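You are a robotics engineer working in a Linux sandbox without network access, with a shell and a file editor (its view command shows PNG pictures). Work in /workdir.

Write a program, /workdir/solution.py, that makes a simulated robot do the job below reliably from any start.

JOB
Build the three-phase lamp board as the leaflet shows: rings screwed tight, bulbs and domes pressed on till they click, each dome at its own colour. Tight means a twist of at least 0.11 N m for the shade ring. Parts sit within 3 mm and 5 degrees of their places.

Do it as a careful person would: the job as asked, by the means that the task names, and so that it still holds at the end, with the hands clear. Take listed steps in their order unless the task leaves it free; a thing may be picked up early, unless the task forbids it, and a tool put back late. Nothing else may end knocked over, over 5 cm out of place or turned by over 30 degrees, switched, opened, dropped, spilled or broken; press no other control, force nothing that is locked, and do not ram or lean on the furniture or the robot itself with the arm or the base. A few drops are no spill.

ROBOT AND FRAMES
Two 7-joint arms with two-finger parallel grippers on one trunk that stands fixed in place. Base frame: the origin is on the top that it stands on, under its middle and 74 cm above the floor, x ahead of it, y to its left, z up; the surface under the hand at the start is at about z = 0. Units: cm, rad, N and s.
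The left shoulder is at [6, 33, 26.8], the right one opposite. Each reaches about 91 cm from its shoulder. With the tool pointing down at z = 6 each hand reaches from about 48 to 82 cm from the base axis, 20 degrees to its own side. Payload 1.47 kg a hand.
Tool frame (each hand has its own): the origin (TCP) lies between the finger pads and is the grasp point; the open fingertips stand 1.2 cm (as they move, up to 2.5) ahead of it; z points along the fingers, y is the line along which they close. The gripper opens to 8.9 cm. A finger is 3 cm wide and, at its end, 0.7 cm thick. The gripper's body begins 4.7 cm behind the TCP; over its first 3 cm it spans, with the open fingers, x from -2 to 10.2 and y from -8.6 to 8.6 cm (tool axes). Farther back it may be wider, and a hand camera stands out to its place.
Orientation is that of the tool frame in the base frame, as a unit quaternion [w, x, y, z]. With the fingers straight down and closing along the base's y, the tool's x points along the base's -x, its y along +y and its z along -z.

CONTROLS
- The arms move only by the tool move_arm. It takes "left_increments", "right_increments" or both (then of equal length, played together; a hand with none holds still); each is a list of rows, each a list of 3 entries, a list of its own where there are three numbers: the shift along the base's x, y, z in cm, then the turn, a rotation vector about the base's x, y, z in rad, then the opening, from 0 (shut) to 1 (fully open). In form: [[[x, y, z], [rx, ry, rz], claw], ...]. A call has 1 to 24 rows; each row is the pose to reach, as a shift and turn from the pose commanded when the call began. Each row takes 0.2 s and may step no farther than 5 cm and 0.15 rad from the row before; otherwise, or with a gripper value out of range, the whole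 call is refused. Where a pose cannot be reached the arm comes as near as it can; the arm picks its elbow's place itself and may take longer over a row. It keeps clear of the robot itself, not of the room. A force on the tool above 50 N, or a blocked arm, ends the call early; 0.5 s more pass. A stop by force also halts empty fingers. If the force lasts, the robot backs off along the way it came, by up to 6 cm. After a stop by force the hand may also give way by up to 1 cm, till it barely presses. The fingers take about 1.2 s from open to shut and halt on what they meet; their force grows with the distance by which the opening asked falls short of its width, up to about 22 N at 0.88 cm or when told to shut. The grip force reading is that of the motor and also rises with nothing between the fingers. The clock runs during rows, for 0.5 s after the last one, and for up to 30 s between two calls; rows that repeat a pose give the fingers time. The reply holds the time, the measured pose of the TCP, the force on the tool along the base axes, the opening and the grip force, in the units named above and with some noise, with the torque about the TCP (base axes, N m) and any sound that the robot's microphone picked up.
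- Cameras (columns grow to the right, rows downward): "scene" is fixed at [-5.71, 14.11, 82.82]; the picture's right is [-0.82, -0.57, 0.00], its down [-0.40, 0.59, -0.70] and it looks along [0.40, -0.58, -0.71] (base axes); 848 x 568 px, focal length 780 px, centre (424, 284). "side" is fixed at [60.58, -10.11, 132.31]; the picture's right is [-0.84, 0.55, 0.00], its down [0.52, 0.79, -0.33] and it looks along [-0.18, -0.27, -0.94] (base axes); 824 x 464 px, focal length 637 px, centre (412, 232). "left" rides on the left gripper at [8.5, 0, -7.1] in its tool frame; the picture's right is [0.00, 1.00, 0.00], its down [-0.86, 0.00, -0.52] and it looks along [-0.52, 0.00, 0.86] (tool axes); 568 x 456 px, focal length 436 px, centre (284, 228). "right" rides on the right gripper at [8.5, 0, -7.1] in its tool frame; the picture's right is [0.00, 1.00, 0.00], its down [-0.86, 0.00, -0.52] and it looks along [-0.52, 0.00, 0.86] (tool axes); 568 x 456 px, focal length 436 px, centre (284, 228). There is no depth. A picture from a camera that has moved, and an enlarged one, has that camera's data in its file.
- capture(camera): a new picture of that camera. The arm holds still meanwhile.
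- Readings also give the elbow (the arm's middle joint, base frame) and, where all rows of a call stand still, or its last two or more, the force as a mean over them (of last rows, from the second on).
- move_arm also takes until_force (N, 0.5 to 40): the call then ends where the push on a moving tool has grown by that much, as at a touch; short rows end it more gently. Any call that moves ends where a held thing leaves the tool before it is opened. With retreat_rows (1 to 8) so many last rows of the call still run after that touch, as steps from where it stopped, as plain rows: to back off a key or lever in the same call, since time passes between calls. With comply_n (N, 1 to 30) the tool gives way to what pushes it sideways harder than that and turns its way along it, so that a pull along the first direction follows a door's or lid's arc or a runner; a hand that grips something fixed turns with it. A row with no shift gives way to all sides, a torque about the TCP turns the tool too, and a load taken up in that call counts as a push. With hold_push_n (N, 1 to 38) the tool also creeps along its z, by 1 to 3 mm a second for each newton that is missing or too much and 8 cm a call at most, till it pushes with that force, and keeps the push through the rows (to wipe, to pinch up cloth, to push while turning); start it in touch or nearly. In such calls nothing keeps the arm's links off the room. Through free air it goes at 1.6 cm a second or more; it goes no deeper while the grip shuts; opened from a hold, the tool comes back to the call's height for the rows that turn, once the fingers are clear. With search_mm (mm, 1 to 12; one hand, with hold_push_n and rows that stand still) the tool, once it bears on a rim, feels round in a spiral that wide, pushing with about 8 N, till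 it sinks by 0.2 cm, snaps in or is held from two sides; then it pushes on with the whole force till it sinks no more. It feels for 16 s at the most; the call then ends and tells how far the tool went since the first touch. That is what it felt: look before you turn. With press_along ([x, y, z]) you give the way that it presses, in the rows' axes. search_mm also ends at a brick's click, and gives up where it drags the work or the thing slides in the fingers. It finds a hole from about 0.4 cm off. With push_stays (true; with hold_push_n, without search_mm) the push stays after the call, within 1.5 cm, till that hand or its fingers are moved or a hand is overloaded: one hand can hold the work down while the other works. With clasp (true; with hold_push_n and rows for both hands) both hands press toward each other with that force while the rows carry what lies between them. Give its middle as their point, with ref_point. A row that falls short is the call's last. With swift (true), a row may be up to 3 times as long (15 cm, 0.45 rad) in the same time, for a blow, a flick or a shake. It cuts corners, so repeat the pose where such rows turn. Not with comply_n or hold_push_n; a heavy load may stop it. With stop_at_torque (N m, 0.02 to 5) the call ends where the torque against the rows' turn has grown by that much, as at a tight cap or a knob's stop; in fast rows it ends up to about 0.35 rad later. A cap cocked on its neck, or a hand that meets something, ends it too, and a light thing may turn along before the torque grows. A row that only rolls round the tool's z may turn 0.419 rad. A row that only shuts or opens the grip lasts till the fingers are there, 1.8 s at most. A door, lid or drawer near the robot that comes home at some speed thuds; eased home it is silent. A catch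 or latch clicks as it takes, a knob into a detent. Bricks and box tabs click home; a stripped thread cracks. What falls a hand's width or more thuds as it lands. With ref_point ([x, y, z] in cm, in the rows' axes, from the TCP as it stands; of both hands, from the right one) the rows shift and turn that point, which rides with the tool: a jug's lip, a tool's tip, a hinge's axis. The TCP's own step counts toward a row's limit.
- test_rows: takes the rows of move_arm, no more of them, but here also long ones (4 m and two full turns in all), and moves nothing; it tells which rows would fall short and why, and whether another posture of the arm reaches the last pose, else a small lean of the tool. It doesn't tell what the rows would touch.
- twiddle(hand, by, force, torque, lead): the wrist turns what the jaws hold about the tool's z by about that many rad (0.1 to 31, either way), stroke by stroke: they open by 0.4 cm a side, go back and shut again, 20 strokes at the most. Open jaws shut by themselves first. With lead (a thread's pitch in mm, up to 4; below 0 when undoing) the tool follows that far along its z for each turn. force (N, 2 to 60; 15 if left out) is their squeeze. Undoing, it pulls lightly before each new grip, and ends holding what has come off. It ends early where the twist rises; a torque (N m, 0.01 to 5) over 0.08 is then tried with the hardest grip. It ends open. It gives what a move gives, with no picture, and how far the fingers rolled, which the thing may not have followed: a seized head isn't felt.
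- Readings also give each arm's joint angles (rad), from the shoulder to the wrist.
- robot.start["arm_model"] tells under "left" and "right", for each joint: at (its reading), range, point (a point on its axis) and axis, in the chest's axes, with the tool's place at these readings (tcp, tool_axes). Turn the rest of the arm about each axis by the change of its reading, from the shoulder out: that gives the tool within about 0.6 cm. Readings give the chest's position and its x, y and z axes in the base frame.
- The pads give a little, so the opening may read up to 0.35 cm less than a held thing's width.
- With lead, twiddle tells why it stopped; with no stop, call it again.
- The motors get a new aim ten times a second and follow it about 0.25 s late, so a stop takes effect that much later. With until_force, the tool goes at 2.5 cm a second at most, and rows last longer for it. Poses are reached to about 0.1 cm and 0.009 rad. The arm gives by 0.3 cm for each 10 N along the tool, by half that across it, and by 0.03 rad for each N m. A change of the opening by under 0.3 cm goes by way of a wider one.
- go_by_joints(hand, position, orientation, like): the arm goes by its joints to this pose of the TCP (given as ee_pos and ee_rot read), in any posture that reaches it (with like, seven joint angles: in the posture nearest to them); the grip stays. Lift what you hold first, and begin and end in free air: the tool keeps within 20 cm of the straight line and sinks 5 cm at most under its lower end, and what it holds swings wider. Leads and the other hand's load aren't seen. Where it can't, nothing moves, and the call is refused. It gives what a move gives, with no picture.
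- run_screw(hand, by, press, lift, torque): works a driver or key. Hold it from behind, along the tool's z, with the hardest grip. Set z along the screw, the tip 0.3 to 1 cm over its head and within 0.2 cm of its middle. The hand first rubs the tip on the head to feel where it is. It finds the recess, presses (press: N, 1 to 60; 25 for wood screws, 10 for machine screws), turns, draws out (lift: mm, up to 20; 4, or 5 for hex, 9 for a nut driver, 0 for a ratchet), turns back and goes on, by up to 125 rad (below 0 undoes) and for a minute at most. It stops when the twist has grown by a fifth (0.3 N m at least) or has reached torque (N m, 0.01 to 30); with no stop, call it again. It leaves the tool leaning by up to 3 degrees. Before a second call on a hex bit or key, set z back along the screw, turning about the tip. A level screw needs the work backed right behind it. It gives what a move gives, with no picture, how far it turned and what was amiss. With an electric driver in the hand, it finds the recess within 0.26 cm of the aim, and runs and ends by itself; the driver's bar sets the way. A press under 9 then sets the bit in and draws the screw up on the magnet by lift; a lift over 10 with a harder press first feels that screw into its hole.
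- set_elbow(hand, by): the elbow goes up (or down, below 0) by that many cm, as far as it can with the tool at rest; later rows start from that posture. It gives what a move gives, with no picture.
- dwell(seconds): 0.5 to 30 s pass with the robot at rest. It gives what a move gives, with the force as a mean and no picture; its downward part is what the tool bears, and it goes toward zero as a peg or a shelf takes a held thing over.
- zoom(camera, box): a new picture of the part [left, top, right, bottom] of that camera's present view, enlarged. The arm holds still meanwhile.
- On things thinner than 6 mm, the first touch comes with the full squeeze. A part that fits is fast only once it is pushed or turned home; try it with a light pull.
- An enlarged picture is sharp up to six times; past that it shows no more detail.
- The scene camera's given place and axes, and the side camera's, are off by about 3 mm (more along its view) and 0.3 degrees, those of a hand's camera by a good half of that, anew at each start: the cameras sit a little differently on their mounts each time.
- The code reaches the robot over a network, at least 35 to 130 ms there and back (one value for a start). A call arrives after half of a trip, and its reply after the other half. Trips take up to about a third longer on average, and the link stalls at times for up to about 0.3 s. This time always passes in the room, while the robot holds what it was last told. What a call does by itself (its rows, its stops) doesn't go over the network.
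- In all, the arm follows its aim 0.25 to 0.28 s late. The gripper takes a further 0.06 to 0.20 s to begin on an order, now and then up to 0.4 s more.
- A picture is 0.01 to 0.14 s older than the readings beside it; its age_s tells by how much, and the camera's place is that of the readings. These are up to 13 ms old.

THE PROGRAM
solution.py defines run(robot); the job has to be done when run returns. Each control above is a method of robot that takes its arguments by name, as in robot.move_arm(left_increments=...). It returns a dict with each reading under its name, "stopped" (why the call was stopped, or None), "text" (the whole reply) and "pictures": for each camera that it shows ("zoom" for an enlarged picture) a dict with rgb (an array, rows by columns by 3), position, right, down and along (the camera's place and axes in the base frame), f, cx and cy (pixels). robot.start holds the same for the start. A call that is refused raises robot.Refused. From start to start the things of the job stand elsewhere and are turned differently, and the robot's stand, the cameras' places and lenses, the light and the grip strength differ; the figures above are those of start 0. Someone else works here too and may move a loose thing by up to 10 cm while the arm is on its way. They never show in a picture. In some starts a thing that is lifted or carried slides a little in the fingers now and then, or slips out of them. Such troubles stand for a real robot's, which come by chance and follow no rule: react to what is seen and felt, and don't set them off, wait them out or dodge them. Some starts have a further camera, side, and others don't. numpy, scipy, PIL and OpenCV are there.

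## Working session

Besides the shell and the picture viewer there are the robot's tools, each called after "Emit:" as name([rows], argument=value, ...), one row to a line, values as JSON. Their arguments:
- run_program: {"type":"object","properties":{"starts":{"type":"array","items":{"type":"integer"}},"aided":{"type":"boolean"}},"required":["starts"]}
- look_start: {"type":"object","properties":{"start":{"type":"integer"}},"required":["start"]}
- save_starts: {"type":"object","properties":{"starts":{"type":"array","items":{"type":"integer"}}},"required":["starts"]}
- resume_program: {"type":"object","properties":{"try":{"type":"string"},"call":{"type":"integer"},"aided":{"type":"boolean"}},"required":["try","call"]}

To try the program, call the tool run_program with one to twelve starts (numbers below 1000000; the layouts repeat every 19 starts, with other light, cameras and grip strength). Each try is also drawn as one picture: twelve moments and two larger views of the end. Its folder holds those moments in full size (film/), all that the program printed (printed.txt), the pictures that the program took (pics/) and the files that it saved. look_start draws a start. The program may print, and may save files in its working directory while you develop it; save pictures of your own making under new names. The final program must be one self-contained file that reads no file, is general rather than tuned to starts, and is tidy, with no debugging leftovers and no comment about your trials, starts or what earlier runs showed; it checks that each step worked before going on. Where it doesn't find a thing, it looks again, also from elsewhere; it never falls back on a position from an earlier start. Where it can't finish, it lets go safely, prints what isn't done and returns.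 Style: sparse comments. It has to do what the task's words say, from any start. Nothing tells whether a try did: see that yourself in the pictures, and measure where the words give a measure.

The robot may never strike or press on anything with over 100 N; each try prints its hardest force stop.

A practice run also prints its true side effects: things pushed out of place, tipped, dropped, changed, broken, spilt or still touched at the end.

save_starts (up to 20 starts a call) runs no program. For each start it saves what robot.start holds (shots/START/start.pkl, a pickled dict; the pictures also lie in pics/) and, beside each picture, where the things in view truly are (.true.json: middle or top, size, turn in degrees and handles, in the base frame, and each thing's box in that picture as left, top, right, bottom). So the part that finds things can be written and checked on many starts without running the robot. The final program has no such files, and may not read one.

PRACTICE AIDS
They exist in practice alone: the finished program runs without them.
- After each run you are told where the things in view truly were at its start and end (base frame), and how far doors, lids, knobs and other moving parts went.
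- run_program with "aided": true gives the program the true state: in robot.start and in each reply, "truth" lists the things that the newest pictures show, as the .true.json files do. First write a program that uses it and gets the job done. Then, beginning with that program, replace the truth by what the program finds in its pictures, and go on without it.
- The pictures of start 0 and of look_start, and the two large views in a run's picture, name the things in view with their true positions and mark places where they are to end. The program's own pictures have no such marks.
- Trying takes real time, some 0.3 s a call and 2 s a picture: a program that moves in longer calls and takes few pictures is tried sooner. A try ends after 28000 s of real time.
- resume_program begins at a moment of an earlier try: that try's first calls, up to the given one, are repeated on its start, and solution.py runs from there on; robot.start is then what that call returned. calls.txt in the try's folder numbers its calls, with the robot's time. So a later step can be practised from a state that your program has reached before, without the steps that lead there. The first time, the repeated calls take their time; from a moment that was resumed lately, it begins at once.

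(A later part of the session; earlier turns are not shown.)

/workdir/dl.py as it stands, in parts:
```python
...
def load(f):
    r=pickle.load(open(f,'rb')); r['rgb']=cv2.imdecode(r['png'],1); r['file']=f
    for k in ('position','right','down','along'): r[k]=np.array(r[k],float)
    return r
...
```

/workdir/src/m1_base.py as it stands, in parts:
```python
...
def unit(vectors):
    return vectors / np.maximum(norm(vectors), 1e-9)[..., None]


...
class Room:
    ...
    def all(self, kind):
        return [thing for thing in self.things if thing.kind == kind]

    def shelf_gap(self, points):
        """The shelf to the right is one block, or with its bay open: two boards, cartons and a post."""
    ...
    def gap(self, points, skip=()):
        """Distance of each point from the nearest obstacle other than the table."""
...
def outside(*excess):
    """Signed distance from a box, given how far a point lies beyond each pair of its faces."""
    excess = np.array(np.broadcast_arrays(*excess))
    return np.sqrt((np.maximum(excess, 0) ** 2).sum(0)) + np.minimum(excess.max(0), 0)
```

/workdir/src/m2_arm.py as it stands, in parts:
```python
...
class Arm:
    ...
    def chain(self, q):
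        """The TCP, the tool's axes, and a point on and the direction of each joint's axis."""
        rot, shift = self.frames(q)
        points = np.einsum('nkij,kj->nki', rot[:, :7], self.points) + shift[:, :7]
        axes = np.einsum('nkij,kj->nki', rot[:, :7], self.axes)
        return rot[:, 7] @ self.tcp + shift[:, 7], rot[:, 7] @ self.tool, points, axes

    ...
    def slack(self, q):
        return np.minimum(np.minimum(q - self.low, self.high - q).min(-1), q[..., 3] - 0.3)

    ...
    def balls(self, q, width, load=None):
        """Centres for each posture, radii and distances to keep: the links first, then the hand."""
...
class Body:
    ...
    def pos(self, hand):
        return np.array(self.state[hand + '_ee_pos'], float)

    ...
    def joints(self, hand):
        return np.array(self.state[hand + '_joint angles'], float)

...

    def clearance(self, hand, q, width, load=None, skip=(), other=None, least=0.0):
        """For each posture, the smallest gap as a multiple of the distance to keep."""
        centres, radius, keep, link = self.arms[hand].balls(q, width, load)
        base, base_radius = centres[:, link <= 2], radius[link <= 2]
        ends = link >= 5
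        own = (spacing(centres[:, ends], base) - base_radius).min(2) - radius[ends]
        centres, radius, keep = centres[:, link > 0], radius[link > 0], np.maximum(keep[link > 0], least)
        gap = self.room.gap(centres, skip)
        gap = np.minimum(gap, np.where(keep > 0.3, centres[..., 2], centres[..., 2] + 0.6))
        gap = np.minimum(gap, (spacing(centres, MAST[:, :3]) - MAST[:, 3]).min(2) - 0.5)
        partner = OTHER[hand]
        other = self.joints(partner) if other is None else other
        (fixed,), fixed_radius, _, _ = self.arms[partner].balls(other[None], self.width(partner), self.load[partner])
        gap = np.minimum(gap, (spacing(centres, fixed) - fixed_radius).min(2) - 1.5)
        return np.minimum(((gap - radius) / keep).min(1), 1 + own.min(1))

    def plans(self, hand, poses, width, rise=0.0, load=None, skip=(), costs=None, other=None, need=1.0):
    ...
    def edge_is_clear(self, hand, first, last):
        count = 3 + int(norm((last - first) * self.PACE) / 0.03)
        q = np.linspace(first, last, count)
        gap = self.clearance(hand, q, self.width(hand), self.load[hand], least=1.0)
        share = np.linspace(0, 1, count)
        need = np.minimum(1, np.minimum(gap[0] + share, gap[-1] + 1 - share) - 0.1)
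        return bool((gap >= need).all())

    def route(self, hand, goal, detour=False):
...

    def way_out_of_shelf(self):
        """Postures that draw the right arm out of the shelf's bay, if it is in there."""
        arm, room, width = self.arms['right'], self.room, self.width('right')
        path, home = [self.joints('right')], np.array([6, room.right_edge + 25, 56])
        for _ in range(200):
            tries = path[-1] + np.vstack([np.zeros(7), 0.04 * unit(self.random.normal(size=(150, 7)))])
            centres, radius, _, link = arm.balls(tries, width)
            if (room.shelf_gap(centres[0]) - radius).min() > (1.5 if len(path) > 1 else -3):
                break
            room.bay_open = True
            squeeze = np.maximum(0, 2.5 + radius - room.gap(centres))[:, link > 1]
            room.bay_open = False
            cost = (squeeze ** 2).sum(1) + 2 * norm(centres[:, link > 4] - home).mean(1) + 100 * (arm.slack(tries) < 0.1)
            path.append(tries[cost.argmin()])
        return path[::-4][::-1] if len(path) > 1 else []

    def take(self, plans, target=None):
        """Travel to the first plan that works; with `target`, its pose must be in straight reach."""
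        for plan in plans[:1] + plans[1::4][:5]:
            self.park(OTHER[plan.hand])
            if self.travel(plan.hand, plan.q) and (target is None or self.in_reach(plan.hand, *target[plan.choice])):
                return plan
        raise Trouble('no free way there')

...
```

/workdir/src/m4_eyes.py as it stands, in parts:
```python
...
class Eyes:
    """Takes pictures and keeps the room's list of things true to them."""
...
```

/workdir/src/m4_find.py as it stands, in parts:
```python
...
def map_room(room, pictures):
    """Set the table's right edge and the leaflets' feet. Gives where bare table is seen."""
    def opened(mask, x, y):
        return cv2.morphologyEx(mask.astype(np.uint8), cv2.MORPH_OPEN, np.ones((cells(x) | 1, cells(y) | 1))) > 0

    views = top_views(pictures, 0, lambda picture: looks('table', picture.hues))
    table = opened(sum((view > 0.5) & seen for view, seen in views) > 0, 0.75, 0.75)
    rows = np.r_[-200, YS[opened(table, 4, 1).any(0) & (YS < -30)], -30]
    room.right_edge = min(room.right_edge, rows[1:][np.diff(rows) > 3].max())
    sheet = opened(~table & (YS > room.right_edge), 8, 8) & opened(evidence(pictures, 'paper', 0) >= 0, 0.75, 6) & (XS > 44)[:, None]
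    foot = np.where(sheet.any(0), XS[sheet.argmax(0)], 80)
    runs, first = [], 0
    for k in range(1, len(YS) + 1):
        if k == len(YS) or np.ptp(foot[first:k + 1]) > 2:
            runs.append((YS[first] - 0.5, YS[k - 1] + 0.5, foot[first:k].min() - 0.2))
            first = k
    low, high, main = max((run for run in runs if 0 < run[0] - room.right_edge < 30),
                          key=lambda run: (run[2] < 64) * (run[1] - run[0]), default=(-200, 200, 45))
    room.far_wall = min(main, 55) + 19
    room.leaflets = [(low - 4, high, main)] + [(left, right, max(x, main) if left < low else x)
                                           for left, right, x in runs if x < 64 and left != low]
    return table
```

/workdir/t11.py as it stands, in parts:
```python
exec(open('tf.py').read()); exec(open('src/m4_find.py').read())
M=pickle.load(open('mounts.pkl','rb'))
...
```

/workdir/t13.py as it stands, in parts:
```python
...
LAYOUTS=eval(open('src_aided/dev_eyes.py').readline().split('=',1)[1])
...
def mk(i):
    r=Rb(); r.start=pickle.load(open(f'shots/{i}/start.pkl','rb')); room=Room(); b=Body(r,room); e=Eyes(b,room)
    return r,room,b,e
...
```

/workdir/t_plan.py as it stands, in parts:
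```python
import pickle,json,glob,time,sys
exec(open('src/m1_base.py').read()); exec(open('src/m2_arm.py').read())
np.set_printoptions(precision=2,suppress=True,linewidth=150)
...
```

```bash
cd /workdir && cat src/m3_fit.py; cat t29.py; cat t13.py | head -60; cat t25.py; cat th.py
```

```text
# ---------------------------------------------------------------- shapes and their fit to pictures

def disc(radius, z, x=0.0, count=32):
    angles = headings(count)
    return np.c_[x + radius * np.cos(angles), radius * np.sin(angles), np.full(count, z)]


def lathe(profile, x=0.0, count=32):
    return np.vstack([disc(radius, z, x, count) for radius, z in profile])


def block(xs, ys, zs):
    return np.array([(x, y, z) for x in xs for y in ys for z in zs], float)


def rod(radius, first, last):
    """A round bar along x."""
    ring = np.roll(disc(radius, 0, count=16), 1, 1)
    return np.vstack([ring + first, ring + last])


@dataclass(eq=False)
class Edge:
    """The outline of a convex piece. Tone: lighter (1) or darker (-1) inside than outside."""
    points: np.ndarray
    tone: int = 0
    weight: float = 1.0
    window: tuple = None


def bore(radius, low, high, x=0.0, tone=0):
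    """A hole that is looked through: each rim counts where the other one lets it be seen."""
    return [Edge(disc(radius, z, x), tone, window=(x, far, radius)) for z, far in ((low, high), (high, low))]


def faces(points):
    return np.unique(ConvexHull(points).equations.round(5), axis=0)


LABEL_Y = -3.9
GLASS = [(0.72, 1.4), (1.05, 2.2), (1.05, 3.95), (0.52, 4.65)]
DOME = [(1.7, 0), (1.7, 4.5), (1.57, 4.9), (1.3, 5.25), (0.9, 5.55), (0.3, 5.72)]
EDGES = {
    'board': [Edge(block((-11.5, 11.5), (-4.8, 4.8), [BOARD_TOP]))]
    + [Edge(block((x - 1.7, x + 1.7), (LABEL_Y - 0.65, LABEL_Y + 0.65), [BOARD_TOP + 0.03])) for x in HOLDERS]
    + [Edge(disc(0.75, HOLDER_TOP, x), -1, 1.5) for x in HOLDERS]
    + [Edge(disc(1.22, HOLDER_TOP, x)) for x in HOLDERS]
    + [Edge(disc(0.31, BOARD_TOP, x), -1) for x in (-BOW_SPAN, BOW_SPAN)],
    'plate': [Edge(block((-11.2, 11.2), (-2.8, 2.8), (0, 0.4)))]
    + [edge for x in HOLDERS for edge in bore(1.45, 0, 0.4, x)]
    + [edge for x in (-BOW_SPAN, BOW_SPAN) for edge in bore(0.45, 0, 0.4, x)],
    'ring': [Edge(disc(1.97, 1.2)), Edge(disc(1.47, 1.2))],
    'held ring': [Edge(lathe([(1.97, 0), (1.97, 1.2)]), -1)] + bore(1.47, 0, 1.2, tone=1),
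    'bulb': [Edge(lathe(GLASS), 1), Edge(disc(1.05, 3.95), 1, 0.5)],
    'held bulb': [Edge(lathe(GLASS)), Edge(lathe([(0.7, 0), (0.7, 1.6)]))],
    'dome': [Edge(lathe(DOME))],
    'stand': [Edge(block((-11.5, 11.5), (-2.5, 2.5), [3.6]))],
    'bow': [Edge(rod(0.7, (-4.5, 0, BOW_BAR), (4.5, 0, BOW_BAR)), -1), Edge(rod(0.3, (-8.8, 0, BOW_BAR), (8.8, 0, BOW_BAR)))]
    + [Edge(lathe([(0.3, 0), (0.3, 10.6)], x, 16)) for x in (-BOW_SPAN, BOW_SPAN)],
}
# What hides other things, as convex pieces.
BULK = {kind: [faces(piece) for piece in pieces] for kind, pieces in {
    'board': [block((-11.4, 11.4), (-4.7, 4.7), (0, 3.9))] + [lathe([(1.45, 4), (1.15, 6.85)], x, 12) for x in HOLDERS],
    'plate': [block((-11.25, 11.25), (y, 2.85 * np.sign(y)), (0, 0.4)) for y in (-1, 1)]
    + [block(xs, (-1, 1), (0, 0.4)) for xs in ((-11.25, -7), (-5, -1), (1, 5), (7, 11.25))],
    'ring': [lathe([(2.1, 0), (2.1, 1.2)], 0, 12)],
    'bulb': [lathe([(0.8, 0), (1.15, 2.0), (1.15, 4.0), (0.5, 4.75)], 0, 12)],
    'dome': [lathe([(1.8, 0), (1.8, 4.6), (0.8, 5.8)], 0, 12)],
    'stand': [block((-11.4, 11.4), (-2.4, 2.4), (0, 3.5))],
    'bow': [rod(0.8, (-4.6, 0, BOW_BAR), (4.6, 0, BOW_BAR)), rod(0.4, (-10, 0, BOW_BAR), (10, 0, BOW_BAR))]
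    + [lathe([(0.4, 0), (0.4, BOW_BAR)], x, 8) for x in (-BOW_SPAN, BOW_SPAN)],
}.items()}
# What a part hides of itself.
CORE = {'board': BULK['board'], 'bulb': [faces(lathe(GLASS, 0, 12) * [0.93, 0.93, 1])],
        'bow': [faces(rod(0.62, (-4.3, 0, BOW_BAR), (4.3, 0, BOW_BAR)))]}


def finger_pieces(width):
    half, tip = width / 2, fingertip(width)
    pieces = [np.vstack([block((-1.6, 1.6), (half - 0.1, half + 0.9), [tip + 0.1]),
                         block((-1.6, 1.6), (half - 0.1, half + 1.6), (tip - 1.4, tip - 8))]),
              block((-2.1, 2.1), (half + 0.2, half + 3.6), (tip - 3.4, tip - 8))]
    return [piece * [1, side, 1] for piece in pieces for side in (1, -1)]


def behind(eye, points, pieces):
    """Which points a convex piece hides from the eye."""
    hidden = np.zeros(len(points), bool)
    for planes in pieces:
        near, far = planes[:, :3] @ eye + planes[:, 3], points @ planes[:, :3].T + planes[:, 3]
        with np.errstate(divide='ignore', invalid='ignore'):
            crossing = near / (near - far)
        enter = np.where(far < near, crossing, 0).max(1)
        leave = np.where(far >= near, crossing, 1).min(1)
        hidden |= np.maximum(enter, 0) < np.minimum(leave, 1)
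    return hidden


class Picture:
    """A picture with its camera. `mount` is the camera's error: a shift and a turn in its own axes."""

    def __init__(self, data, mount=None):
        self.rgb = np.asarray(data['rgb'])
        self.size = np.array(self.rgb.shape[1::-1])
        self.f, self.centre = data['f'], np.array([data['cx'], data['cy']]) - 0.5
        axes = Rotation.from_matrix(np.transpose([data['right'], data['down'], data['along']])).as_matrix()
        self.given = np.array(data['position'], float), axes
        self.mount = np.zeros(6) if mount is None else mount
        self.smooth = cv2.GaussianBlur(self.rgb.astype(np.float32), (0, 0), 0.7)
        self.covers = []
        self.blind = np.zeros(self.rgb.shape[:2], np.uint8)
        logs = np.log(cv2.GaussianBlur(self.smooth, (0, 0), 0.7) + 8)
        self.hues = logs[..., [1, 0, 2]] - logs[..., [1]] * np.float32([0, 1, 1])

    def blind_to(self, balls):
        """Leave out the parts of the picture that show these balls."""
        (pos, rot), centres, radii = self.pose(), balls[:, :3], balls[:, 3]
        u, v = np.meshgrid(*[np.arange(3.5, size + 4, 8) for size in self.size])
        rays = unit(np.dstack([u - self.centre[0], v - self.centre[1], np.full(u.shape, self.f)])) @ rot.T
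        reach = norm(centres - pos)
        hit = (rays @ (centres - pos).T > np.sqrt(np.maximum(reach ** 2 - radii ** 2, 0)))[..., reach > radii].any(-1)
        self.blind = np.kron(hit, np.ones((8, 8), np.uint8))

    def pose(self):
        pos, rot = self.given
        return pos + rot @ self.mount[:3], rot @ turn(self.mount[3:])

    def project(self, points):
        pos, rot = self.pose()
        local = (points - pos) @ rot
        return self.centre + self.f * local[..., :2] / np.maximum(local[..., 2:], 0.5)

    def sample(self, layer, pixels):
        pixels = np.asarray(pixels, np.float32)
        return cv2.remap(layer, pixels[..., 0], pixels[..., 1], cv2.INTER_LINEAR, borderMode=cv2.BORDER_REPLICATE)

    def sees(self, points, things=()):
        pos, rot = self.pose()
        pixels = self.project(points)
        seen = ((pixels > 3) & (pixels < self.size - 4)).all(-1) & ((points - pos) @ rot[:, 2] > 2)
        seen[seen] = self.blind[tuple(pixels[seen].astype(int).T[::-1])] == 0
        for place, pieces in self.covers + [(thing, BULK[thing.kind]) for thing in things]:
            seen[seen] = ~behind(place.local(pos), place.local(points[seen]), pieces)
        return seen

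    def pull(self, points, normals):
        """How a point's picture moves along its normal as the point moves."""
        pos, rot = self.pose()
        local = (points - pos) @ rot
        slant = (normals * local[:, :2]).sum(1) / local[:, 2]
        return np.c_[normals, -slant] @ rot.T * (self.f / local[:, 2:])


SOFT, FAINT = 1.0, 0.025


class Outline:
    """Points along the visible edges of a thing in a picture."""

    def __init__(self, picture, thing, others=(), step=3.0):
        self.picture, self.thing = picture, thing
        eye = thing.local(picture.pose()[0])
        rows = []
        for edge in thing.held and EDGES.get('held ' + thing.kind) or EDGES[thing.kind]:
            local, normals = self.trace(edge.points, step)
            keep = np.ones(len(local), bool)
            if edge.window:
                x, z, radius = edge.window
                crossing = eye + (local - eye) * (z - eye[2]) / (local[:, 2:] - eye[2])
                keep = np.hypot(crossing[:, 0] - x, crossing[:, 1]) < radius
            rows.append(np.c_[local, normals, np.tile([edge.tone, edge.weight], (len(local), 1))][keep])
        self.all = len(rows := np.vstack(rows))
        rows = rows[~behind(eye, rows[:, :3], CORE.get(thing.kind, []))]
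        rows = rows[picture.sees(thing.at(rows[:, :3]), [other for other in others if other is not thing])]
        self.local, self.normals, self.tone, self.weight = rows[:, :3], rows[:, 3:5], rows[:, 5], rows[:, 6]

    def trace(self, corners, step):
        pos, rot = self.picture.pose()
        depth = (self.thing.at(corners) - pos) @ rot[:, 2]
        if depth.min() < 1:
            return np.zeros((0, 3)), np.zeros((0, 2))
        pixels = self.picture.project(self.thing.at(corners))
        first = cv2.convexHull(pixels.astype(np.float32), returnPoints=False)[:, 0]
        last = np.roll(first, -1)
        sides = pixels[last] - pixels[first]
        ends = np.cumsum(norm(sides))
        marks = np.arange(min(step, ends[-1]) / 2, ends[-1], step)
        k = np.searchsorted(ends, marks)
        share = 1 - (ends[k] - marks) / norm(sides)[k]
        share = share * depth[first[k]] / (share * depth[first[k]] + (1 - share) * depth[last[k]])
        local = corners[first[k]] + share[:, None] * (corners[last[k]] - corners[first[k]])
        return local, unit(sides[k] @ [[0, -1], [1, 0]])

    def contrast(self, slope, level):
        """Edge strength from the colours' slope along the outward normal; none if the tone is wrong."""
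        light = slope.mean(-1)
        strength = np.sqrt(light ** 2 + 3 * slope.var(-1)) / (level + 25)
        return np.where(light * self.tone[:, None] > 0, 0, strength)

    def offsets(self, reach):
        """How far along its normal each point's edge lies, and how sure that is (0 to 1)."""
        along = np.arange(-int(reach) - 7, int(reach) + 8.0)
        pixels = self.picture.project(self.thing.at(self.local))[:, None] + along[:, None] * self.normals[:, None]
        sideways = (self.normals @ [[0, 1], [-1, 0]])[:, None]
        profile = sum(self.picture.sample(self.picture.smooth, pixels + shift * sideways) for shift in (-1, 0, 1)) / 3
        level = ndimage.uniform_filter1d(profile.mean(-1), 9, axis=1)[:, 1:-1]
        slope = (profile[:, 2:] - profile[:, :-2]) / 2
        strength = self.contrast(slope - SOFT * ndimage.gaussian_filter1d(slope, 3.5, axis=1), level)
        raw = strength * (level + 25)
        left, middle, right = raw[:, :-2], raw[:, 1:-1], raw[:, 2:]
        place = along[2:-2] + 0.5 * (right - left) / np.maximum(2 * middle - left - right, 1e-6)
        sure = np.clip(strength[:, 1:-1] / FAINT, 0, 1) ** 2 * ((middle > left) & (middle >= right))
        sure *= np.abs(along[2:-2]) <= reach + 1
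        merit = np.sqrt(strength[:, 1:-1]) * sure * np.exp(-0.5 * (along[2:-2] / (0.6 * reach)) ** 2)
        best = np.arange(len(merit)), merit.argmax(1)
        return np.where(sure[best] > 0, place[best], 0), sure[best]

    def offsets_to(self, guide):
        gone = self.picture.project(guide.at(self.local)) - self.picture.project(self.thing.at(self.local))
        return (gone * self.normals).sum(1), np.ones(len(gone))

    def agreement(self, shifts):
        """For each set of shifts of the points, the sum of the edge strengths that they come to lie on."""
        picture = self.picture
        blurred = cv2.GaussianBlur(picture.smooth, (0, 0), 1.0)
        soft = cv2.GaussianBlur(picture.smooth, (0, 0), 3.5)
        pixels = picture.project(self.thing.at(self.local)[:, None] + shifts)
        inner, outer = (picture.sample(blurred - SOFT * soft, pixels + side * self.normals[:, None]) for side in (-1.2, 1.2))
        strength = self.contrast((outer - inner) / 2.4, picture.sample(soft, pixels).mean(-1))
        return self.weight @ np.tanh(strength / FAINT)


@dataclass
class Match:
    """Share of the visible outline that lies on edges, share that is visible, and doubt along each freedom."""
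    share: float
    visible: float
    doubt: np.ndarray


def on_table(shift, spin=0.0):
    """Freedoms (shift and turn, each as large as its likely error) of a thing that stands."""
    return np.diag([shift, shift, 0, 0, 0, spin])[[0, 1, 5] if spin else [0, 1]]


def displace(thing, motion, pivot):
    thing.pos = pivot + motion[:3] + turn(motion[3:]) @ (thing.pos - pivot)
    thing.rot = turn(motion[3:]) @ thing.rot


def search(thing, pictures, freedoms, others=(), pivot=None):
    """Move the thing to where, on a grid over its freedoms, its outline best meets edges."""
    pivot = thing.pos if pivot is None else pivot
    outlines = [Outline(picture, thing, others, 4.0) for picture in pictures]
    total = sum(len(outline.local) for outline in outlines)
    outlines = [Outline(picture, thing, others, max(4.0, total / 50)) for picture in pictures]
    outlines = [outline for outline in outlines if len(outline.local)]
    if not outlines:
        return
    motions, spans = [], []
    for outline in outlines:
        points = thing.at(outline.local)
        motions.append(freedoms[:, :3] + np.cross(freedoms[:, 3:], (points - pivot)[:, None]))
        spans.append(np.abs(np.einsum('nkj,nj->nk', motions[-1], outline.picture.pull(points, outline.normals))))
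    counts = np.ceil(np.percentile(np.vstack(spans), 90, axis=0) / 2.2).astype(int).clip(0, 24)
    while np.prod(2 * counts + 1) > 9000:
        counts[counts.argmax()] -= 1
    grid = np.stack(np.meshgrid(*[np.arange(-n, n + 1) / max(n, 1) for n in counts]), -1).reshape(-1, len(counts))
    merit = sum(outline.agreement(grid @ motion) for outline, motion in zip(outlines, motions))
    displace(thing, grid[np.argmax(merit * (1 - 0.06 * (grid ** 2).sum(1)))] @ freedoms, pivot)


MOUNT_DOUBT = np.array([0.2, 0.2, 0.3, 0.004, 0.004, 0.004])


def fit(thing, pictures, freedoms, others=(), pivot=None, mount=None, reaches=(3, 2, 2), guides=None):
    """Least squares on the edges. With `mount`, the error of the pictures' camera is found as well."""
    pivot = np.array(thing.pos if pivot is None else pivot)
    count = len(freedoms)
    gone = np.r_[np.zeros(count), [] if mount is None else mount / MOUNT_DOUBT]
    for reach in reaches:
        outlines = [Outline(picture, thing, others) for picture in pictures]
        whole = sum(outline.all for outline in outlines)
        outlines = [outline for outline in outlines if len(outline.local)]
        if not outlines:
            return Match(0.0, 0.0, np.ones(count))
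        rows = []
        for outline in outlines:
            points = thing.at(outline.local)
            pull = outline.picture.pull(points, outline.normals)
            jac = np.c_[pull, np.cross(points - pivot, pull)] @ freedoms.T
            if mount is not None:
                pos, rot = outline.picture.pose()
                jac = np.c_[jac, -np.c_[pull @ rot, np.cross(points - pos, pull) @ rot] * MOUNT_DOUBT]
            found = outline.offsets(reach) if guides is None else outline.offsets_to(guides[outline.picture])
            rows.append(np.c_[(*found, outline.weight, jac)])
        rows = np.vstack(rows)
        offset, sure, weight, jac = rows[:, 0], rows[:, 1], rows[:, 2], rows[:, 3:]
        step = np.zeros(len(gone))
        for scale in np.linspace(0.6, 0.25, 5) * reach:
            trust = 0.3 * sure * weight / (1 + ((offset - jac @ step) / scale) ** 2) ** 2
            information = jac.T @ (jac * trust[:, None]) + np.eye(len(gone))
            step = np.linalg.solve(information, jac.T @ (trust * offset) - gone)
        gone += step
        displace(thing, step[:count] @ freedoms, pivot)
        pivot += step[:count] @ freedoms[:, :3]
        if mount is not None:
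            mount += step[count:] * MOUNT_DOUBT
    on_edge = sure * (np.abs(offset - jac @ step) < 1.5)
    return Match(on_edge.mean(), len(rows) / whole, np.sqrt(np.diag(np.linalg.inv(information)))[:count])


from t13 import *
r,room,b,e=mk(12); map_room(room,e.first_pictures); print(np.round(room.leaflets,1).tolist())
print(open('/workdir/runs/025_start12/log.txt').read().split('\n')[2])
def true_gap(room,b,q,E,X):
    c,rad,keep,link=b.arms['right'].balls(np.array(q),8.89); x,y,z=np.moveaxis(c,-1,0); past=x-X; before=y-E+2.5
    g=np.min([outside(past,before,z-40.8),outside(past,np.abs(before+1)-1,72-z),outside(past,before,74.5-z),outside(past+10,np.abs(before+17.5)-6.25,z-47.2),outside(np.abs(past+2)-2,np.abs(before+2)-2)],0)
    return (g-rad).min(1)
for i in range(99):
  for skip in ('','side'):
    r,room,b,e=mk(i); r.start['pictures'].pop(skip,None); e=Eyes(b,room); map_room(room,e.first_pictures); t0=time.time()
    path=b.way_out_of_shelf()
    if path:
        E=LAYOUTS[i%19][1]
        print(i,skip,room.right_edge,E,len(path),round(time.time()-t0,1),'gap',true_gap(room,b,[b.joints('right')]+path,E,30).round(1),'tcp',b.arms['right'].chain(np.array(path))[0][[0,len(path)//2,-1]].round().tolist(),path[-1])
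from tf import *
LAYOUTS=eval(open('src_aided/dev_eyes.py').readline().split('=',1)[1])
class Rb: pass
def mk(i):
    r=Rb(); r.start=pickle.load(open(f'shots/{i}/start.pkl','rb')); room=Room(); b=Body(r,room); e=Eyes(b,room)
    return r,room,b,e
def setstate(b,r):
    for h,(pos,rot,w,q) in r['hands'].items():
        b.state[h+'_ee_pos']=pos; b.state[h+'_ee_rot']=np.roll(Rotation.from_matrix(rot).as_quat(),1); b.state[h+'_gripper_width']=w; b.state[h+'_joint angles']=q
def topmap(pics,table,room,true):
    views=top_views(pics,0,lambda p:p.smooth)
    im=sum(v*s[...,None] for v,s in views)/np.maximum(1,sum(s for v,s in views))[...,None]
    im=np.clip(im*1.3,0,255).astype(np.uint8)[...,::-1].copy()
    im[table]=im[table]*0.6+np.array([0,70,0])
    def P(x,y): return (int((y-YS[0])/CELL),int((x-XS[0])/CELL))
    cv2.line(im,P(-12,room.right_edge),P(80,room.right_edge),(0,0,255),1)
    cv2.line(im,P(room.far_wall,-100),P(room.far_wall,70),(0,0,255),1)
    for lo,hi,f in room.leaflets: cv2.line(im,P(f,lo),P(f,hi),(0,0,255),2)
    lo,hi,f=true[2]; cv2.line(im,P(f,lo),P(f,hi),(255,255,0),1);cv2.line(im,P(-12,true[1]),P(80,true[1]),(255,255,0),1)
    return np.ascontiguousarray(im[::-1,::-1])
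if __name__=='__main__':
  ims=[];ims2=[]
  for i in range(19):
    r,room,b,e=mk(i); t0=time.time()
    pics=[e.develop(c,d) for c,d in r.start['pictures'].items()]
    pics=[p for p,c in zip(pics,r.start['pictures']) if len(table_samples(p,room))>60 and c not in sys.argv]
    tb=map_room(room,pics)
    print(i,LAYOUTS[i][1:],'|',room.right_edge,room.far_wall,np.round([l for l in room.leaflets if l[1]-l[0]>2.5 or l[2]<52],0).astype(int).tolist(),round(time.time()-t0,1))
    ims.append(topmap(pics,tb,room,LAYOUTS[i]))
    run=[x for x in RUNS if x.endswith(f'start{i}')]
    if run:
        for f in sorted(glob.glob(run[0]+'/d*_survey.pkl'))[:4]:
            d=load(f); setstate(b,d); pics.append(e.develop(d['camera'],d))
        tb=map_room(room,pics)
        print('      ->',room.right_edge,room.far_wall,np.round([l for l in room.leaflets if l[1]-l[0]>2.5 or l[2]<52],0).astype(int).tolist())
        ims2.append(topmap(pics,tb,room,LAYOUTS[i]))
  mont(ims,'v/a.png',4,0.7); mont(ims2,'v/b.png',4,0.7)
from th import *
def prep(run,k=-1):
    j=job_for(run); f=sorted(glob.glob(run+'/d*.pkl'))[k]; replay(j,f)
    l=[x for x in open(run+'/log.txt') if '  room ' in x][-1].split('room ')[1].split(' ',2)
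    j.room.right_edge,j.room.far_wall,j.room.leaflets=float(l[0]),float(l[1]),eval(l[2]); j.room.unknown=[]
    j.body.choose_rest(); j.eyes.bare=np.ones((len(XS),len(YS)),bool); j.eyes.calibrated=set(HANDS)
    return j
if __name__=='__main__':
  for run,kind,place in (('runs/027_start11','dome',6.),('runs/027_start16','ring',6.)):
    j=prep(run); b=j.body
    thing=[t for t in j.room.all(kind) if not t.fitted][0]; seat=j.seat(kind,place); print(versus(thing))
    for opening,need in ((GRIP[kind][1],1),(GRIP[kind][0]+.7,.3)):
      for cost,pitch,offset,slant in grasp_styles(kind):
        hold=grasp(kind,pitch,offset,0); poses=spun(thing,hold)
        ways=[UP-slant*unit(rot[:,2]*[1,1,0]) for _,rot in poses]
        print(need,pitch,slant,[(h,len(b.plans(h,poses,opening,CARRY*np.array(ways),skip=[thing],need=need)),len(j.seat_plans(h,seat,hold,need)[0])) for h in HANDS])
# replay of dumped pictures with the state they were taken in
from t13 import *
def job_for(run):
    i=int(run.rstrip('/').split('start')[1])%19
    r=Rb(); r.start=pickle.load(open(f'shots/{i}/start.pkl','rb')); return Job(r)
def replay(j,f,prime=True):
    d=load(f); setstate(j.body,d); DEV['truth']=d['truth']
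    for c,m in (d['mounts'] or {}).items(): j.eyes.mounts[c]=m.copy()
    if prime and d['camera'] not in j.eyes.greys:
        for g in sorted(glob.glob(os.path.dirname(f)+'/d*.pkl')):
            if g>=f or len(j.eyes.greys.get(d['camera'],[]))>=9: break
            e=pickle.load(open(g,'rb'))
            if e['camera']==d['camera']: e=load(g); setstate(j.body,e); j.eyes.develop(e['camera'],e)
        setstate(j.body,d)
    th=[Thing(k,p.copy(),r.copy(),c,h) for k,p,r,c,h in d['things']]
    for t in th[1:]: t.fitted=not t.held and t.pos[2]>1.4 and norm((t.pos-th[0].pos)[:2])<7
    j.room.things[:]=[t for t in th if not t.held]
    for h in HANDS: j.body.part[h]=j.body.hold[h]=j.body.load[h]=None
    for t in th:
        if t.held: j.body.attach(min(HANDS,key=lambda h:norm(j.body.pos(h)-t.pos)),t)
    p=j.eyes.develop(d['camera'],d); p.r=d
    return p
import tf
def log(*w): print(*w)
tf.log=log
```

```bash
cd /workdir && cat tf.py | head -60; head -1 src_aided/dev_eyes.py; ls runs | tail -30; cat t15.py; cat t17.py; du -sh runs; df -h /workdir | tail -1; nproc
```

```text
# offline harness
import glob,pickle,time,sys,os
src=''.join(open(f'/workdir/src/{f}.py').read() for f in ['m1_base','dev_truth','m2_arm','m3_fit']+['m4_find','m4_eyes']+['m5_job'])
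exec(compile(src,'all','exec'))
from dl import load,bgr
from mont import mont
RUNS=sorted(glob.glob('runs/023_start*'),key=lambda s:int(s.split('start')[1]))+['runs/022_start3']
def pic(r,mounts=None):
    p=Picture(r,None if mounts is None else mounts.get(r['camera'])); p.r=r
    if r['camera'] in HANDS:
        pos,rot,w,q=r['hands'][r['camera']]
        p.covers=[(Thing('hand',pos,rot),[faces(x) for x in finger_pieces(w)])]
    return p
def truths(r):
    out=[]
    for t in r['truth']:
        if t['name'] in KIND:
            th=as_thing(t); th.t=t
            if th.kind=='board': th.pos[2]=0
            out.append(th)
    return out
def draw(p,things,others=(),scale=2,crop=None):
    im=cv2.resize(np.ascontiguousarray(p.rgb[:,:,::-1]),None,fx=scale,fy=scale,interpolation=cv2.INTER_CUBIC)
    allp=[]
    for t in things:
        o=Outline(p,t,others)
        if not len(o.local): continue
        off,sure=o.offsets(2); uv=(p.project(t.at(o.local))+0.5)*scale-0.5
        allp.append(uv)
        for q,d,s in zip(uv,off,sure):
            cv2.circle(im,(int(q[0]*16),int(q[1]*16)),12,(0,255,0) if s>0.5 and abs(d)<1.2 else (255,0,255),-1,cv2.LINE_AA,4)
    if crop and allp:
        c=np.vstack(allp).mean(0); h=crop*scale//2
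        x0=int(np.clip(c[0]-h,0,im.shape[1]-2*h)); y0=int(np.clip(c[1]-h,0,im.shape[0]-2*h)); im=im[y0:y0+2*h,x0:x0+2*h]
    return im
LAYOUTS = [([34.95, -48.53], -77, (-71.0, -28.0, 53.7)), ([38.14, -26.2], -42, (-35.5, 6.5, 48.8)), ([34.79, -30.53], -47, (-40.5, 1.5, 53.8)), ([44.42, -36.12], -47, (-40.5, 1.5, 53.8)), ([36.23, -51.83], -57, (-50.5, -8.5, 53.8)), ([41.16, -21.17], -42, (-35.5, 6.5, 53.8)), ([38.98, -24.93], -42, (-34.6, 7.4, 48.8)), ([41.54, -41.35], -47, (-41.0, 2.0, 53.7)), ([35.79, -29.34], -47, (-41.0, 2.0, 53.7)), ([35.87, -29.23], -52, (-46.0, -3.0, 53.7)), ([34.75, -30.58], -47, (-41.0, 2.0, 53.7)), ([36.94, -27.88], -47, (-36.0, 6.0, 47.6)), ([33.28, -20.63], -47, (-41.0, 2.0, 53.7)), ([39.67, -23.79], -42, (-35.2, 6.8, 48.2)), ([40.37, -22.65], -42, (-35.5, 6.5, 48.8)), ([35.59, -51.01], -57, (-47.0, -5.0, 52.4)), ([38.95, -24.95], -42, (-27.9, 14.1, 46.6)), ([43.93, -35.76], -47, (-39.5, 2.5, 53.9)), ([43.72, -32.78], -47, (-42.1, -0.1, 53.0))]
023_start2
023_start4
023_start5
023_start6
023_start7
023_start9
024_start3
024_start8
025_start10
025_start12
025_start3
025_start8
026_start0
026_start1
026_start2
026_start3
026_start4
026_start5
027_start11
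027_start13
027_start14
027_start15
027_start16
027_start17
027_start18
027_start22
027_start27
027_start6
027_start7
027_start9
from t13 import *
import json
def setup(i):
    r=Rb(); r.start=pickle.load(open(f'shots/{i}/start.pkl','rb')); j=Job(r); T={}
    pics=[j.eyes.develop(c,d) for c,d in r.start['pictures'].items()]
    j.eyes.bare=map_room(j.room,[p for p in pics if len(table_samples(p))>60]); j.room.unknown=[]
    for f in glob.glob(f'shots/{i}/pics/*.true.json'):
        d=json.load(open(f)); d=d if isinstance(d,list) else d['things']
        for t in d: T[(t['name'],tuple(t['centre']))]=t
    th=[as_thing(t) for t in T.values() if t['name'] in KIND]; th.sort(key=lambda t:t.kind!='board'); th[0].pos[2]=0
    j.room.things[:]=th; j.body.choose_rest(); j.eyes.calibrated={'right'}
    return j
if __name__=='__main__':
  import builtins
  out=[]
  def log(*w): pass
  import tf; tf.log=log
  for i in map(int,sys.argv[1:]):
    j=setup(i); t0=time.time(); out=[]
    steps=[('plate',0.)]+[(k,p) for k in ('ring','bulb','dome') for p in HOLDERS]+[('bow',0.)]
    for k,p in steps:
        seat=j.seat(k,p); c=[t for t in j.room.all(k) if not t.fitted]
        if not c: out.append(k+':none'); continue
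        t=min(c,key=lambda t:norm(t.pos-seat.pos))
        try:
            g=j.choose_grasp(t,seat); pitch=np.arcsin(abs(g.hold[1][2,0]))
            out.append(f"{k}:{g.plans[0].hand[0]}{g.score:.1f}"+(f"/p{pitch:.2f}" if pitch>0.01 else '')+('/NARROW%.1f'%g.opening if g.opening<GRIP[k][1] else '')+('/SL' if abs(g.ways[0][:2]).max()>0.01 else ''))
        except Trouble as e: out.append(f'{k}:FAIL{t.pos}')
        t.pos,t.rot,t.fitted=seat.pos,seat.rot,True
        if k=='ring':
            try: h,q,s=j.plan_strokes(t); out.append(f'({h[0]}{s:.1f})')
            except Trouble: out.append('(FAIL)')
    print(i,round(time.time()-t0),' '.join(out),flush=True)
from th import *
for run in sys.argv[1:]:
    j=job_for(run)
    for f in sorted(glob.glob(run+'/d*_low_bulb.pkl')+glob.glob(run+'/d*_low_plate.pkl')):
        n=int(f.split('/d')[-1][:3]); g=glob.glob(f'{run}/d{n-1:03d}_*')[0]; k=f.split('_')[-1][:-4]
        a=replay(j,g); b=replay(j,f); tool=j.body.pos(b.r['camera'])
        t=min(j.room.all(k),key=lambda t:norm((t.pos-tool)[:2])); j.eyes.confirm(t,[a,b]); print('   =>',versus(t))
2.3G	runs
/dev/vda        252G  4.4G   77G   6% /
2
```

```bash
cd /workdir && cp -r src src_bak_028 && python3 - <<'EOF'
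import re
p='src/m2_arm.py'; s=open(p).read()
s=s.replace('''    def clearance(self, hand, q, width, load=None, skip=(), other=None, least=0.0):
        """For each posture, the smallest gap as a multiple of the distance to keep."""
''','''    def clearance(self, *arguments, **options):
        return self.gaps(*arguments, **options).min(1)

    def gaps(self, hand, q, width, load=None, skip=(), other=None, least=0.0):
        """For each posture, the gaps round the arm as multiples of the distance to keep."""
''')
s=s.replace("        return np.minimum(((gap - radius) / keep).min(1), 1 + own.min(1))\n","        return np.c_[(gap - radius) / keep, 1 + own]\n")
s=s.replace('''        gap = self.clearance(hand, q, self.width(hand), self.load[hand], least=1.0)
        share = np.linspace(0, 1, count)
        need = np.minimum(1, np.minimum(gap[0] + share, gap[-1] + 1 - share) - 0.1)
        return bool((gap >= need).all())
''','''        gap = self.gaps(hand, q, self.width(hand), self.load[hand], least=1.0)
        ends = np.minimum(gap, np.maximum(0.4, gap.min(1, keepdims=True)))
        share = np.linspace(0, 1, count)[:, None]
        return bool((gap >= np.minimum(1, np.minimum(ends[0] + share, ends[-1] + 1 - share) - 0.1)).all())
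''')
a=s.index('    def way_out_of_shelf'); b=s.index('    def take(self')
s=s[:a]+'''    def way_from_shelf(self):
        """Postures that draw the right arm away from the shelf; out of its bay, they go round the post."""
        arm, room, width = self.arms['right'], self.room, self.width('right')
        path = [self.joints('right')]
        for _ in range(240):
            tries = path[-1] + np.vstack([np.zeros(7), 0.04 * unit(self.random.normal(size=(150, 7)))])
            centres, radius, _, link = arm.balls(tries, width)
            x, y, _ = np.moveaxis(centres[:, link > 4], -1, 0)
            if (room.shelf_gap(centres[0]) - radius).min() > 1.5:
                break
            inside = ((centres[0, :, 0] < 22) & (centres[0, :, 1] < room.right_edge - 3)).any()
            room.bay_open = True
            squeeze = np.maximum(0, 2.5 - 1.5 * self.gaps('right', tries, width, least=1.5))
            room.bay_open = False
            cost = (squeeze ** 2).sum(1) - 2 * y.mean(1) + 4 * inside * np.maximum(0, x - 12).mean(1)
            path.append(tries[np.argmin(cost + 100 * (arm.slack(tries) < 0.1))])
        return path[:0:-4][::-1]

'''+s[b:]
open(p,'w').write(s)
p='src/m4_eyes.py'; s=open(p).read()
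s=s.replace('way_out_of_shelf','way_from_shelf')
open(p,'w').write(s)
p='src/m4_find.py'; s=open(p).read()
s=s.replace('[(low - 4, high, main)]','[(low - 4, high + 1.5, main)]')
open(p,'w').write(s)
EOF
cat > t29.py <<'EOF'
from t13 import *
def true_gap(room,b,q,E,X):
    c,rad,keep,link=b.arms['right'].balls(np.array(q),8.89); x,y,z=np.moveaxis(c,-1,0); past=x-X; before=y-E+2.5
    g=np.min([outside(past,before,z-40.8),outside(past,np.abs(before+1)-1,72-z),outside(past,before,74.5-z),outside(past+10,np.abs(before+17.5)-6.25,z-47.2),outside(np.abs(past+2)-2,np.abs(before+2)-2)],0)
    return (g-rad).min(1)
n=0;rows=[]
for i in (map(int,sys.argv[1:]) if sys.argv[1:] else range(99)):
    r,room,b,e=mk(i); r.start['pictures'].pop('side',None); e=Eyes(b,room); map_room(room,e.first_pictures); t0=time.time()
    path=b.way_from_shelf()
    if path:
        E=LAYOUTS[i%19][1]; X=25 if LAYOUTS[i%19][2][2]<49 else 30
        g=true_gap(room,b,[b.joints('right')]+path,E,X); n+=1
        if len(path)>6 or g[1:].min()<min(g[0],1.0) or sys.argv[1:]:
            print(i,room.right_edge,E,len(path),round(time.time()-t0,1),'gap',g[0].round(1),g[1:].min().round(1),g[-1].round(1),'tcp',b.pos('right').round(),b.arms['right'].chain(np.array(path))[0][[len(path)//2,-1]].round().tolist(),path[-1].round(1))
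print(n)
EOF
timeout 560 python3 t29.py
```

```text
1 -41.5 -42 8 0.3 gap 0.6 0.4 3.3 tcp [ 38. -26.  36.] [[21.0, -12.0, 26.0], [19.0, 3.0, 29.0]] [ 1.  -0.2  0.2  2.1  0.2  1.4 -2.8]
2 -47.5 -47 9 0.4 gap 0.8 1.0 4.2 tcp [ 35. -31.  35.] [[15.0, -17.0, 26.0], [13.0, 0.0, 32.0]] [ 1.3 -0.5  0.   2.2  0.1  1.4 -2.7]
5 -41.5 -42 8 0.3 gap 0.7 -0.3 3.1 tcp [ 41. -21.  29.] [[25.0, -12.0, 23.0], [20.0, 4.0, 26.0]] [ 1.1 -0.2  0.   2.2  0.   1.2 -2.7]
6 -41.75 -42 7 0.3 gap 0.4 0.1 3.0 tcp [ 39. -25.  31.] [[23.0, -11.0, 24.0], [19.0, 4.0, 28.0]] [ 1.1 -0.2  0.1  2.1  0.1  1.3 -2.7]
8 -46.75 -47 9 0.4 gap 1.3 1.5 4.7 tcp [ 36. -29.  33.] [[15.0, -17.0, 23.0], [14.0, 1.0, 31.0]] [ 1.3 -0.4 -0.   2.2  0.1  1.4 -2.7]
10 -47.75 -47 10 0.5 gap 0.5 0.6 4.2 tcp [ 35. -31.  34.] [[15.0, -16.0, 25.0], [12.0, 2.0, 32.0]] [ 1.3 -0.5  0.   2.2  0.1  1.4 -2.7]
11 -46.5 -47 8 0.4 gap 2.0 1.8 4.9 tcp [ 37. -28.  35.] [[18.0, -12.0, 28.0], [15.0, 2.0, 33.0]] [ 1.3 -0.4 -0.   2.2  0.1  1.4 -2.7]
13 -41.25 -42 6 0.3 gap 0.8 0.4 3.5 tcp [ 40. -24.  31.] [[25.0, -6.0, 25.0], [20.0, 4.0, 26.0]] [ 1.1 -0.2  0.1  2.2  0.1  1.2 -2.7]
14 -41.75 -42 8 0.4 gap -0.8 -0.3 2.6 tcp [ 40. -23.  30.] [[23.0, -11.0, 23.0], [17.0, 4.0, 26.0]] [ 1.1 -0.3  0.1  2.2  0.1  1.3 -2.8]
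16 -41.75 -42 8 0.4 gap 0.6 0.2 2.8 tcp [ 39. -25.  29.] [[19.0, -10.0, 20.0], [17.0, 5.0, 26.0]] [ 1.  -0.3  0.2  2.2  0.1  1.2 -2.7]
18 -46.25 -47 17 0.9 gap 2.2 2.1 5.2 tcp [ 44. -33.  26.] [[9.0, -23.0, 15.0], [12.0, 7.0, 30.0]] [ 1.2 -0.4 -0.1  2.3  0.5  1.1 -2.8]
19 -58.0 -77 17 0.7 gap 0.0 -0.4 21.0 tcp [ 19. -71.  36.] [[20.0, -78.0, 51.0], [-10.0, -55.0, 70.0]] [-1.4 -1.1 -0.6  2.   0.6  1.2  1.7]
20 -41.75 -42 6 0.3 gap 0.7 0.1 2.9 tcp [ 39. -24.  32.] [[24.0, -5.0, 28.0], [18.0, 5.0, 28.0]] [ 1.1 -0.3  0.1  2.1  0.1  1.3 -2.7]
24 -41.5 -42 8 0.4 gap 0.4 -0.1 3.1 tcp [ 40. -22.  28.] [[25.0, -12.0, 21.0], [20.0, 4.0, 26.0]] [ 1.1 -0.2  0.1  2.2  0.   1.2 -2.7]
25 -41.25 -42 8 0.4 gap -1.0 0.0 3.2 tcp [ 42. -25.  31.] [[23.0, -12.0, 25.0], [17.0, 1.0, 25.0]] [ 1.1 -0.2  0.1  2.2  0.1  1.4 -2.8]
26 -46.75 -47 17 0.8 gap 2.2 1.7 5.2 tcp [ 44. -32.  26.] [[8.0, -23.0, 16.0], [11.0, 8.0, 31.0]] [ 1.3 -0.4 -0.1  2.3  0.6  1.1 -2.8]
27 -46.75 -47 8 0.3 gap 1.8 1.8 4.6 tcp [ 36. -29.  35.] [[17.0, -14.0, 28.0], [15.0, -0.0, 32.0]] [ 1.3 -0.4  0.   2.2  0.1  1.4 -2.7]
29 -47.0 -47 8 0.3 gap 0.9 1.3 4.2 tcp [ 38. -26.  33.] [[22.0, -13.0, 27.0], [17.0, 1.0, 32.0]] [ 1.4 -0.5 -0.1  2.2 -0.1  1.3 -2.7]
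30 -46.75 -47 9 0.4 gap 1.4 1.6 4.6 tcp [ 36. -29.  33.] [[15.0, -17.0, 23.0], [14.0, 2.0, 31.0]] [ 1.3 -0.4 -0.   2.2  0.1  1.3 -2.7]
31 -41.0 -47 9 0.4 gap 1.9 3.0 8.0 tcp [ 40. -23.  29.] [[28.0, -18.0, 22.0], [20.0, -1.0, 23.0]] [ 1.2 -0.2  0.1  2.2 -0.1  1.3 -2.5]
33 -41.75 -42 7 0.3 gap 0.3 0.1 2.7 tcp [ 34. -20.  35.] [[19.0, -8.0, 28.0], [15.0, 5.0, 31.0]] [ 0.9 -0.3  0.3  2.1  0.2  1.4 -2.6]
34 -55.75 -57 29 1.3 gap -2.7 -0.7 5.0 tcp [ 22. -82.  45.] [[10.0, -86.0, 56.0], [1.0, -45.0, 61.0]] [-2.8 -0.2 -0.   1.6  1.1  3.   2. ]
40 -46.75 -47 9 0.4 gap 1.3 1.5 4.8 tcp [ 35. -30.  36.] [[16.0, -16.0, 27.0], [13.0, 0.0, 33.0]] [ 1.3 -0.4  0.   2.2  0.1  1.5 -2.7]
44 -41.75 -42 8 0.4 gap 0.6 0.3 3.1 tcp [ 39. -25.  29.] [[21.0, -10.0, 21.0], [17.0, 5.0, 27.0]] [ 1.  -0.2  0.2  2.2  0.2  1.2 -2.7]
46 -46.75 -47 9 0.4 gap 1.7 2.2 4.8 tcp [ 39. -26.  30.] [[17.0, -17.0, 22.0], [16.0, 2.0, 31.0]] [ 1.4 -0.4 -0.1  2.2  0.   1.3 -2.6]
48 -46.5 -47 8 0.3 gap 1.6 1.7 4.5 tcp [ 36. -29.  35.] [[19.0, -13.0, 28.0], [14.0, 1.0, 33.0]] [ 1.3 -0.4  0.   2.2  0.   1.4 -2.7]
50 -46.5 -47 9 0.4 gap 2.1 2.1 4.6 tcp [ 39. -25.  28.] [[20.0, -15.0, 20.0], [18.0, 4.0, 30.0]] [ 1.4 -0.4 -0.1  2.3 -0.1  1.2 -2.6]
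51 -42.25 -42 6 0.3 gap 0.4 0.2 2.6 tcp [ 34. -19.  36.] [[20.0, -6.0, 30.0], [16.0, 4.0, 33.0]] [ 0.9 -0.3  0.3  2.   0.1  1.4 -2.7]
52 -41.5 -42 8 0.4 gap -2.0 -1.5 3.0 tcp [ 41. -21.  27.] [[24.0, -11.0, 22.0], [19.0, 4.0, 25.0]] [ 1.1 -0.2  0.1  2.2  0.   1.2 -2.6]
54 -41.75 -42 6 0.3 gap 0.2 0.0 2.9 tcp [ 33. -21.  36.] [[18.0, -8.0, 28.0], [16.0, 2.0, 30.0]] [ 0.9 -0.3  0.3  2.1  0.2  1.5 -2.6]
55 -45.5 -47 30 1.4 gap 0.8 0.7 4.5 tcp [ 32. -77.  40.] [[30.0, -58.0, 53.0], [5.0, -36.0, 62.0]] [-2.3 -0.5 -0.5  1.8  1.1  3.   1.6]
58 -41.75 -42 6 0.3 gap 0.1 -0.0 2.9 tcp [ 40. -23.  32.] [[25.0, -7.0, 31.0], [20.0, 3.0, 29.0]] [ 1.1 -0.3  0.1  2.1  0.   1.4 -2.7]
60 -47.0 -47 8 0.4 gap 2.2 1.8 4.3 tcp [ 37. -28.  32.] [[17.0, -11.0, 26.0], [14.0, 2.0, 32.0]] [ 1.3 -0.4 -0.   2.2  0.1  1.3 -2.7]
63 -41.5 -42 8 0.3 gap 0.5 0.3 3.1 tcp [ 38. -26.  33.] [[21.0, -11.0, 25.0], [17.0, 4.0, 29.0]] [ 1.  -0.2  0.2  2.1  0.2  1.4 -2.8]
64 -46.75 -47 9 0.4 gap 1.7 1.9 4.7 tcp [ 36. -29.  33.] [[15.0, -16.0, 24.0], [14.0, 2.0, 32.0]] [ 1.3 -0.4 -0.   2.2  0.1  1.4 -2.7]
67 -46.75 -47 8 0.3 gap 2.4 2.1 4.6 tcp [ 37. -27.  30.] [[18.0, -11.0, 24.0], [16.0, 2.0, 30.0]] [ 1.3 -0.4 -0.   2.3  0.   1.2 -2.7]
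68 -46.75 -47 15 0.7 gap 0.2 0.2 4.2 tcp [ 40. -31.  27.] [[10.0, -25.0, 15.0], [8.0, 5.0, 30.0]] [ 1.4 -0.5 -0.   2.3  0.3  1.2 -2.7]
70 -42.25 -42 8 0.4 gap 0.5 0.0 2.6 tcp [ 38. -26.  35.] [[18.0, -10.0, 25.0], [15.0, 4.0, 30.0]] [ 1.  -0.3  0.2  2.1  0.2  1.4 -2.8]
71 -42.0 -42 8 0.4 gap 0.6 0.1 2.7 tcp [ 33. -21.  27.] [[18.0, -6.0, 22.0], [16.0, 8.0, 28.0]] [ 0.9 -0.3  0.3  2.2  0.3  1.1 -2.6]
73 -41.5 -42 6 0.3 gap 0.3 0.3 3.0 tcp [ 34. -20.  36.] [[18.0, -7.0, 27.0], [15.0, 3.0, 30.0]] [ 0.9 -0.3  0.3  2.1  0.2  1.5 -2.6]
74 -46.75 -47 9 0.4 gap 1.2 1.6 4.7 tcp [ 39. -31.  35.] [[19.0, -19.0, 29.0], [13.0, -3.0, 31.0]] [ 1.3 -0.4 -0.   2.2  0.   1.5 -2.7]
75 -45.25 -47 6 0.3 gap -1.4 -1.5 8.4 tcp [ 50. -34.  26.] [[43.0, -29.0, 21.0], [42.0, -15.0, 23.0]] [ 1.5 -0.2 -0.8  2.1 -0.4  1.3 -2.9]
77 -42.5 -42 8 0.3 gap 0.5 -0.1 2.1 tcp [ 39. -25.  30.] [[19.0, -10.0, 22.0], [15.0, 4.0, 26.0]] [ 1.1 -0.3  0.2  2.2  0.2  1.2 -2.8]
81 -41.75 -42 7 0.3 gap 0.7 0.3 2.8 tcp [ 39. -24.  30.] [[25.0, -9.0, 25.0], [16.0, 5.0, 27.0]] [ 1.1 -0.3  0.1  2.2  0.2  1.3 -2.7]
82 -42.25 -42 9 0.4 gap -0.1 -0.2 2.3 tcp [ 40. -24.  27.] [[19.0, -15.0, 18.0], [17.0, 4.0, 25.0]] [ 1.1 -0.3  0.1  2.3  0.1  1.2 -2.7]
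86 -46.5 -47 19 0.8 gap 1.3 1.3 5.1 tcp [ 47. -35.  28.] [[11.0, -26.0, 16.0], [11.0, 7.0, 31.0]] [ 1.3 -0.4 -0.1  2.3  0.5  1.2 -2.8]
89 -41.75 -42 6 0.2 gap 0.5 0.5 2.8 tcp [ 34. -19.  36.] [[19.0, -6.0, 29.0], [16.0, 5.0, 32.0]] [ 1.  -0.3  0.2  2.   0.1  1.4 -2.6]
93 -46.75 -47 7 0.3 gap 3.0 2.7 4.8 tcp [ 38. -27.  35.] [[24.0, -12.0, 31.0], [17.0, 2.0, 34.0]] [ 1.3 -0.4 -0.1  2.1  0.   1.4 -2.7]
94 -46.5 -47 8 0.3 gap 1.9 2.1 4.8 tcp [ 36. -29.  36.] [[18.0, -12.0, 30.0], [13.0, 2.0, 34.0]] [ 1.3 -0.4  0.   2.1  0.1  1.4 -2.7]
96 -41.75 -42 8 0.4 gap 0.5 0.4 2.8 tcp [ 36. -29.  36.] [[16.0, -12.0, 26.0], [13.0, 2.0, 28.0]] [ 0.9 -0.3  0.3  2.2  0.3  1.5 -2.9]
64
```

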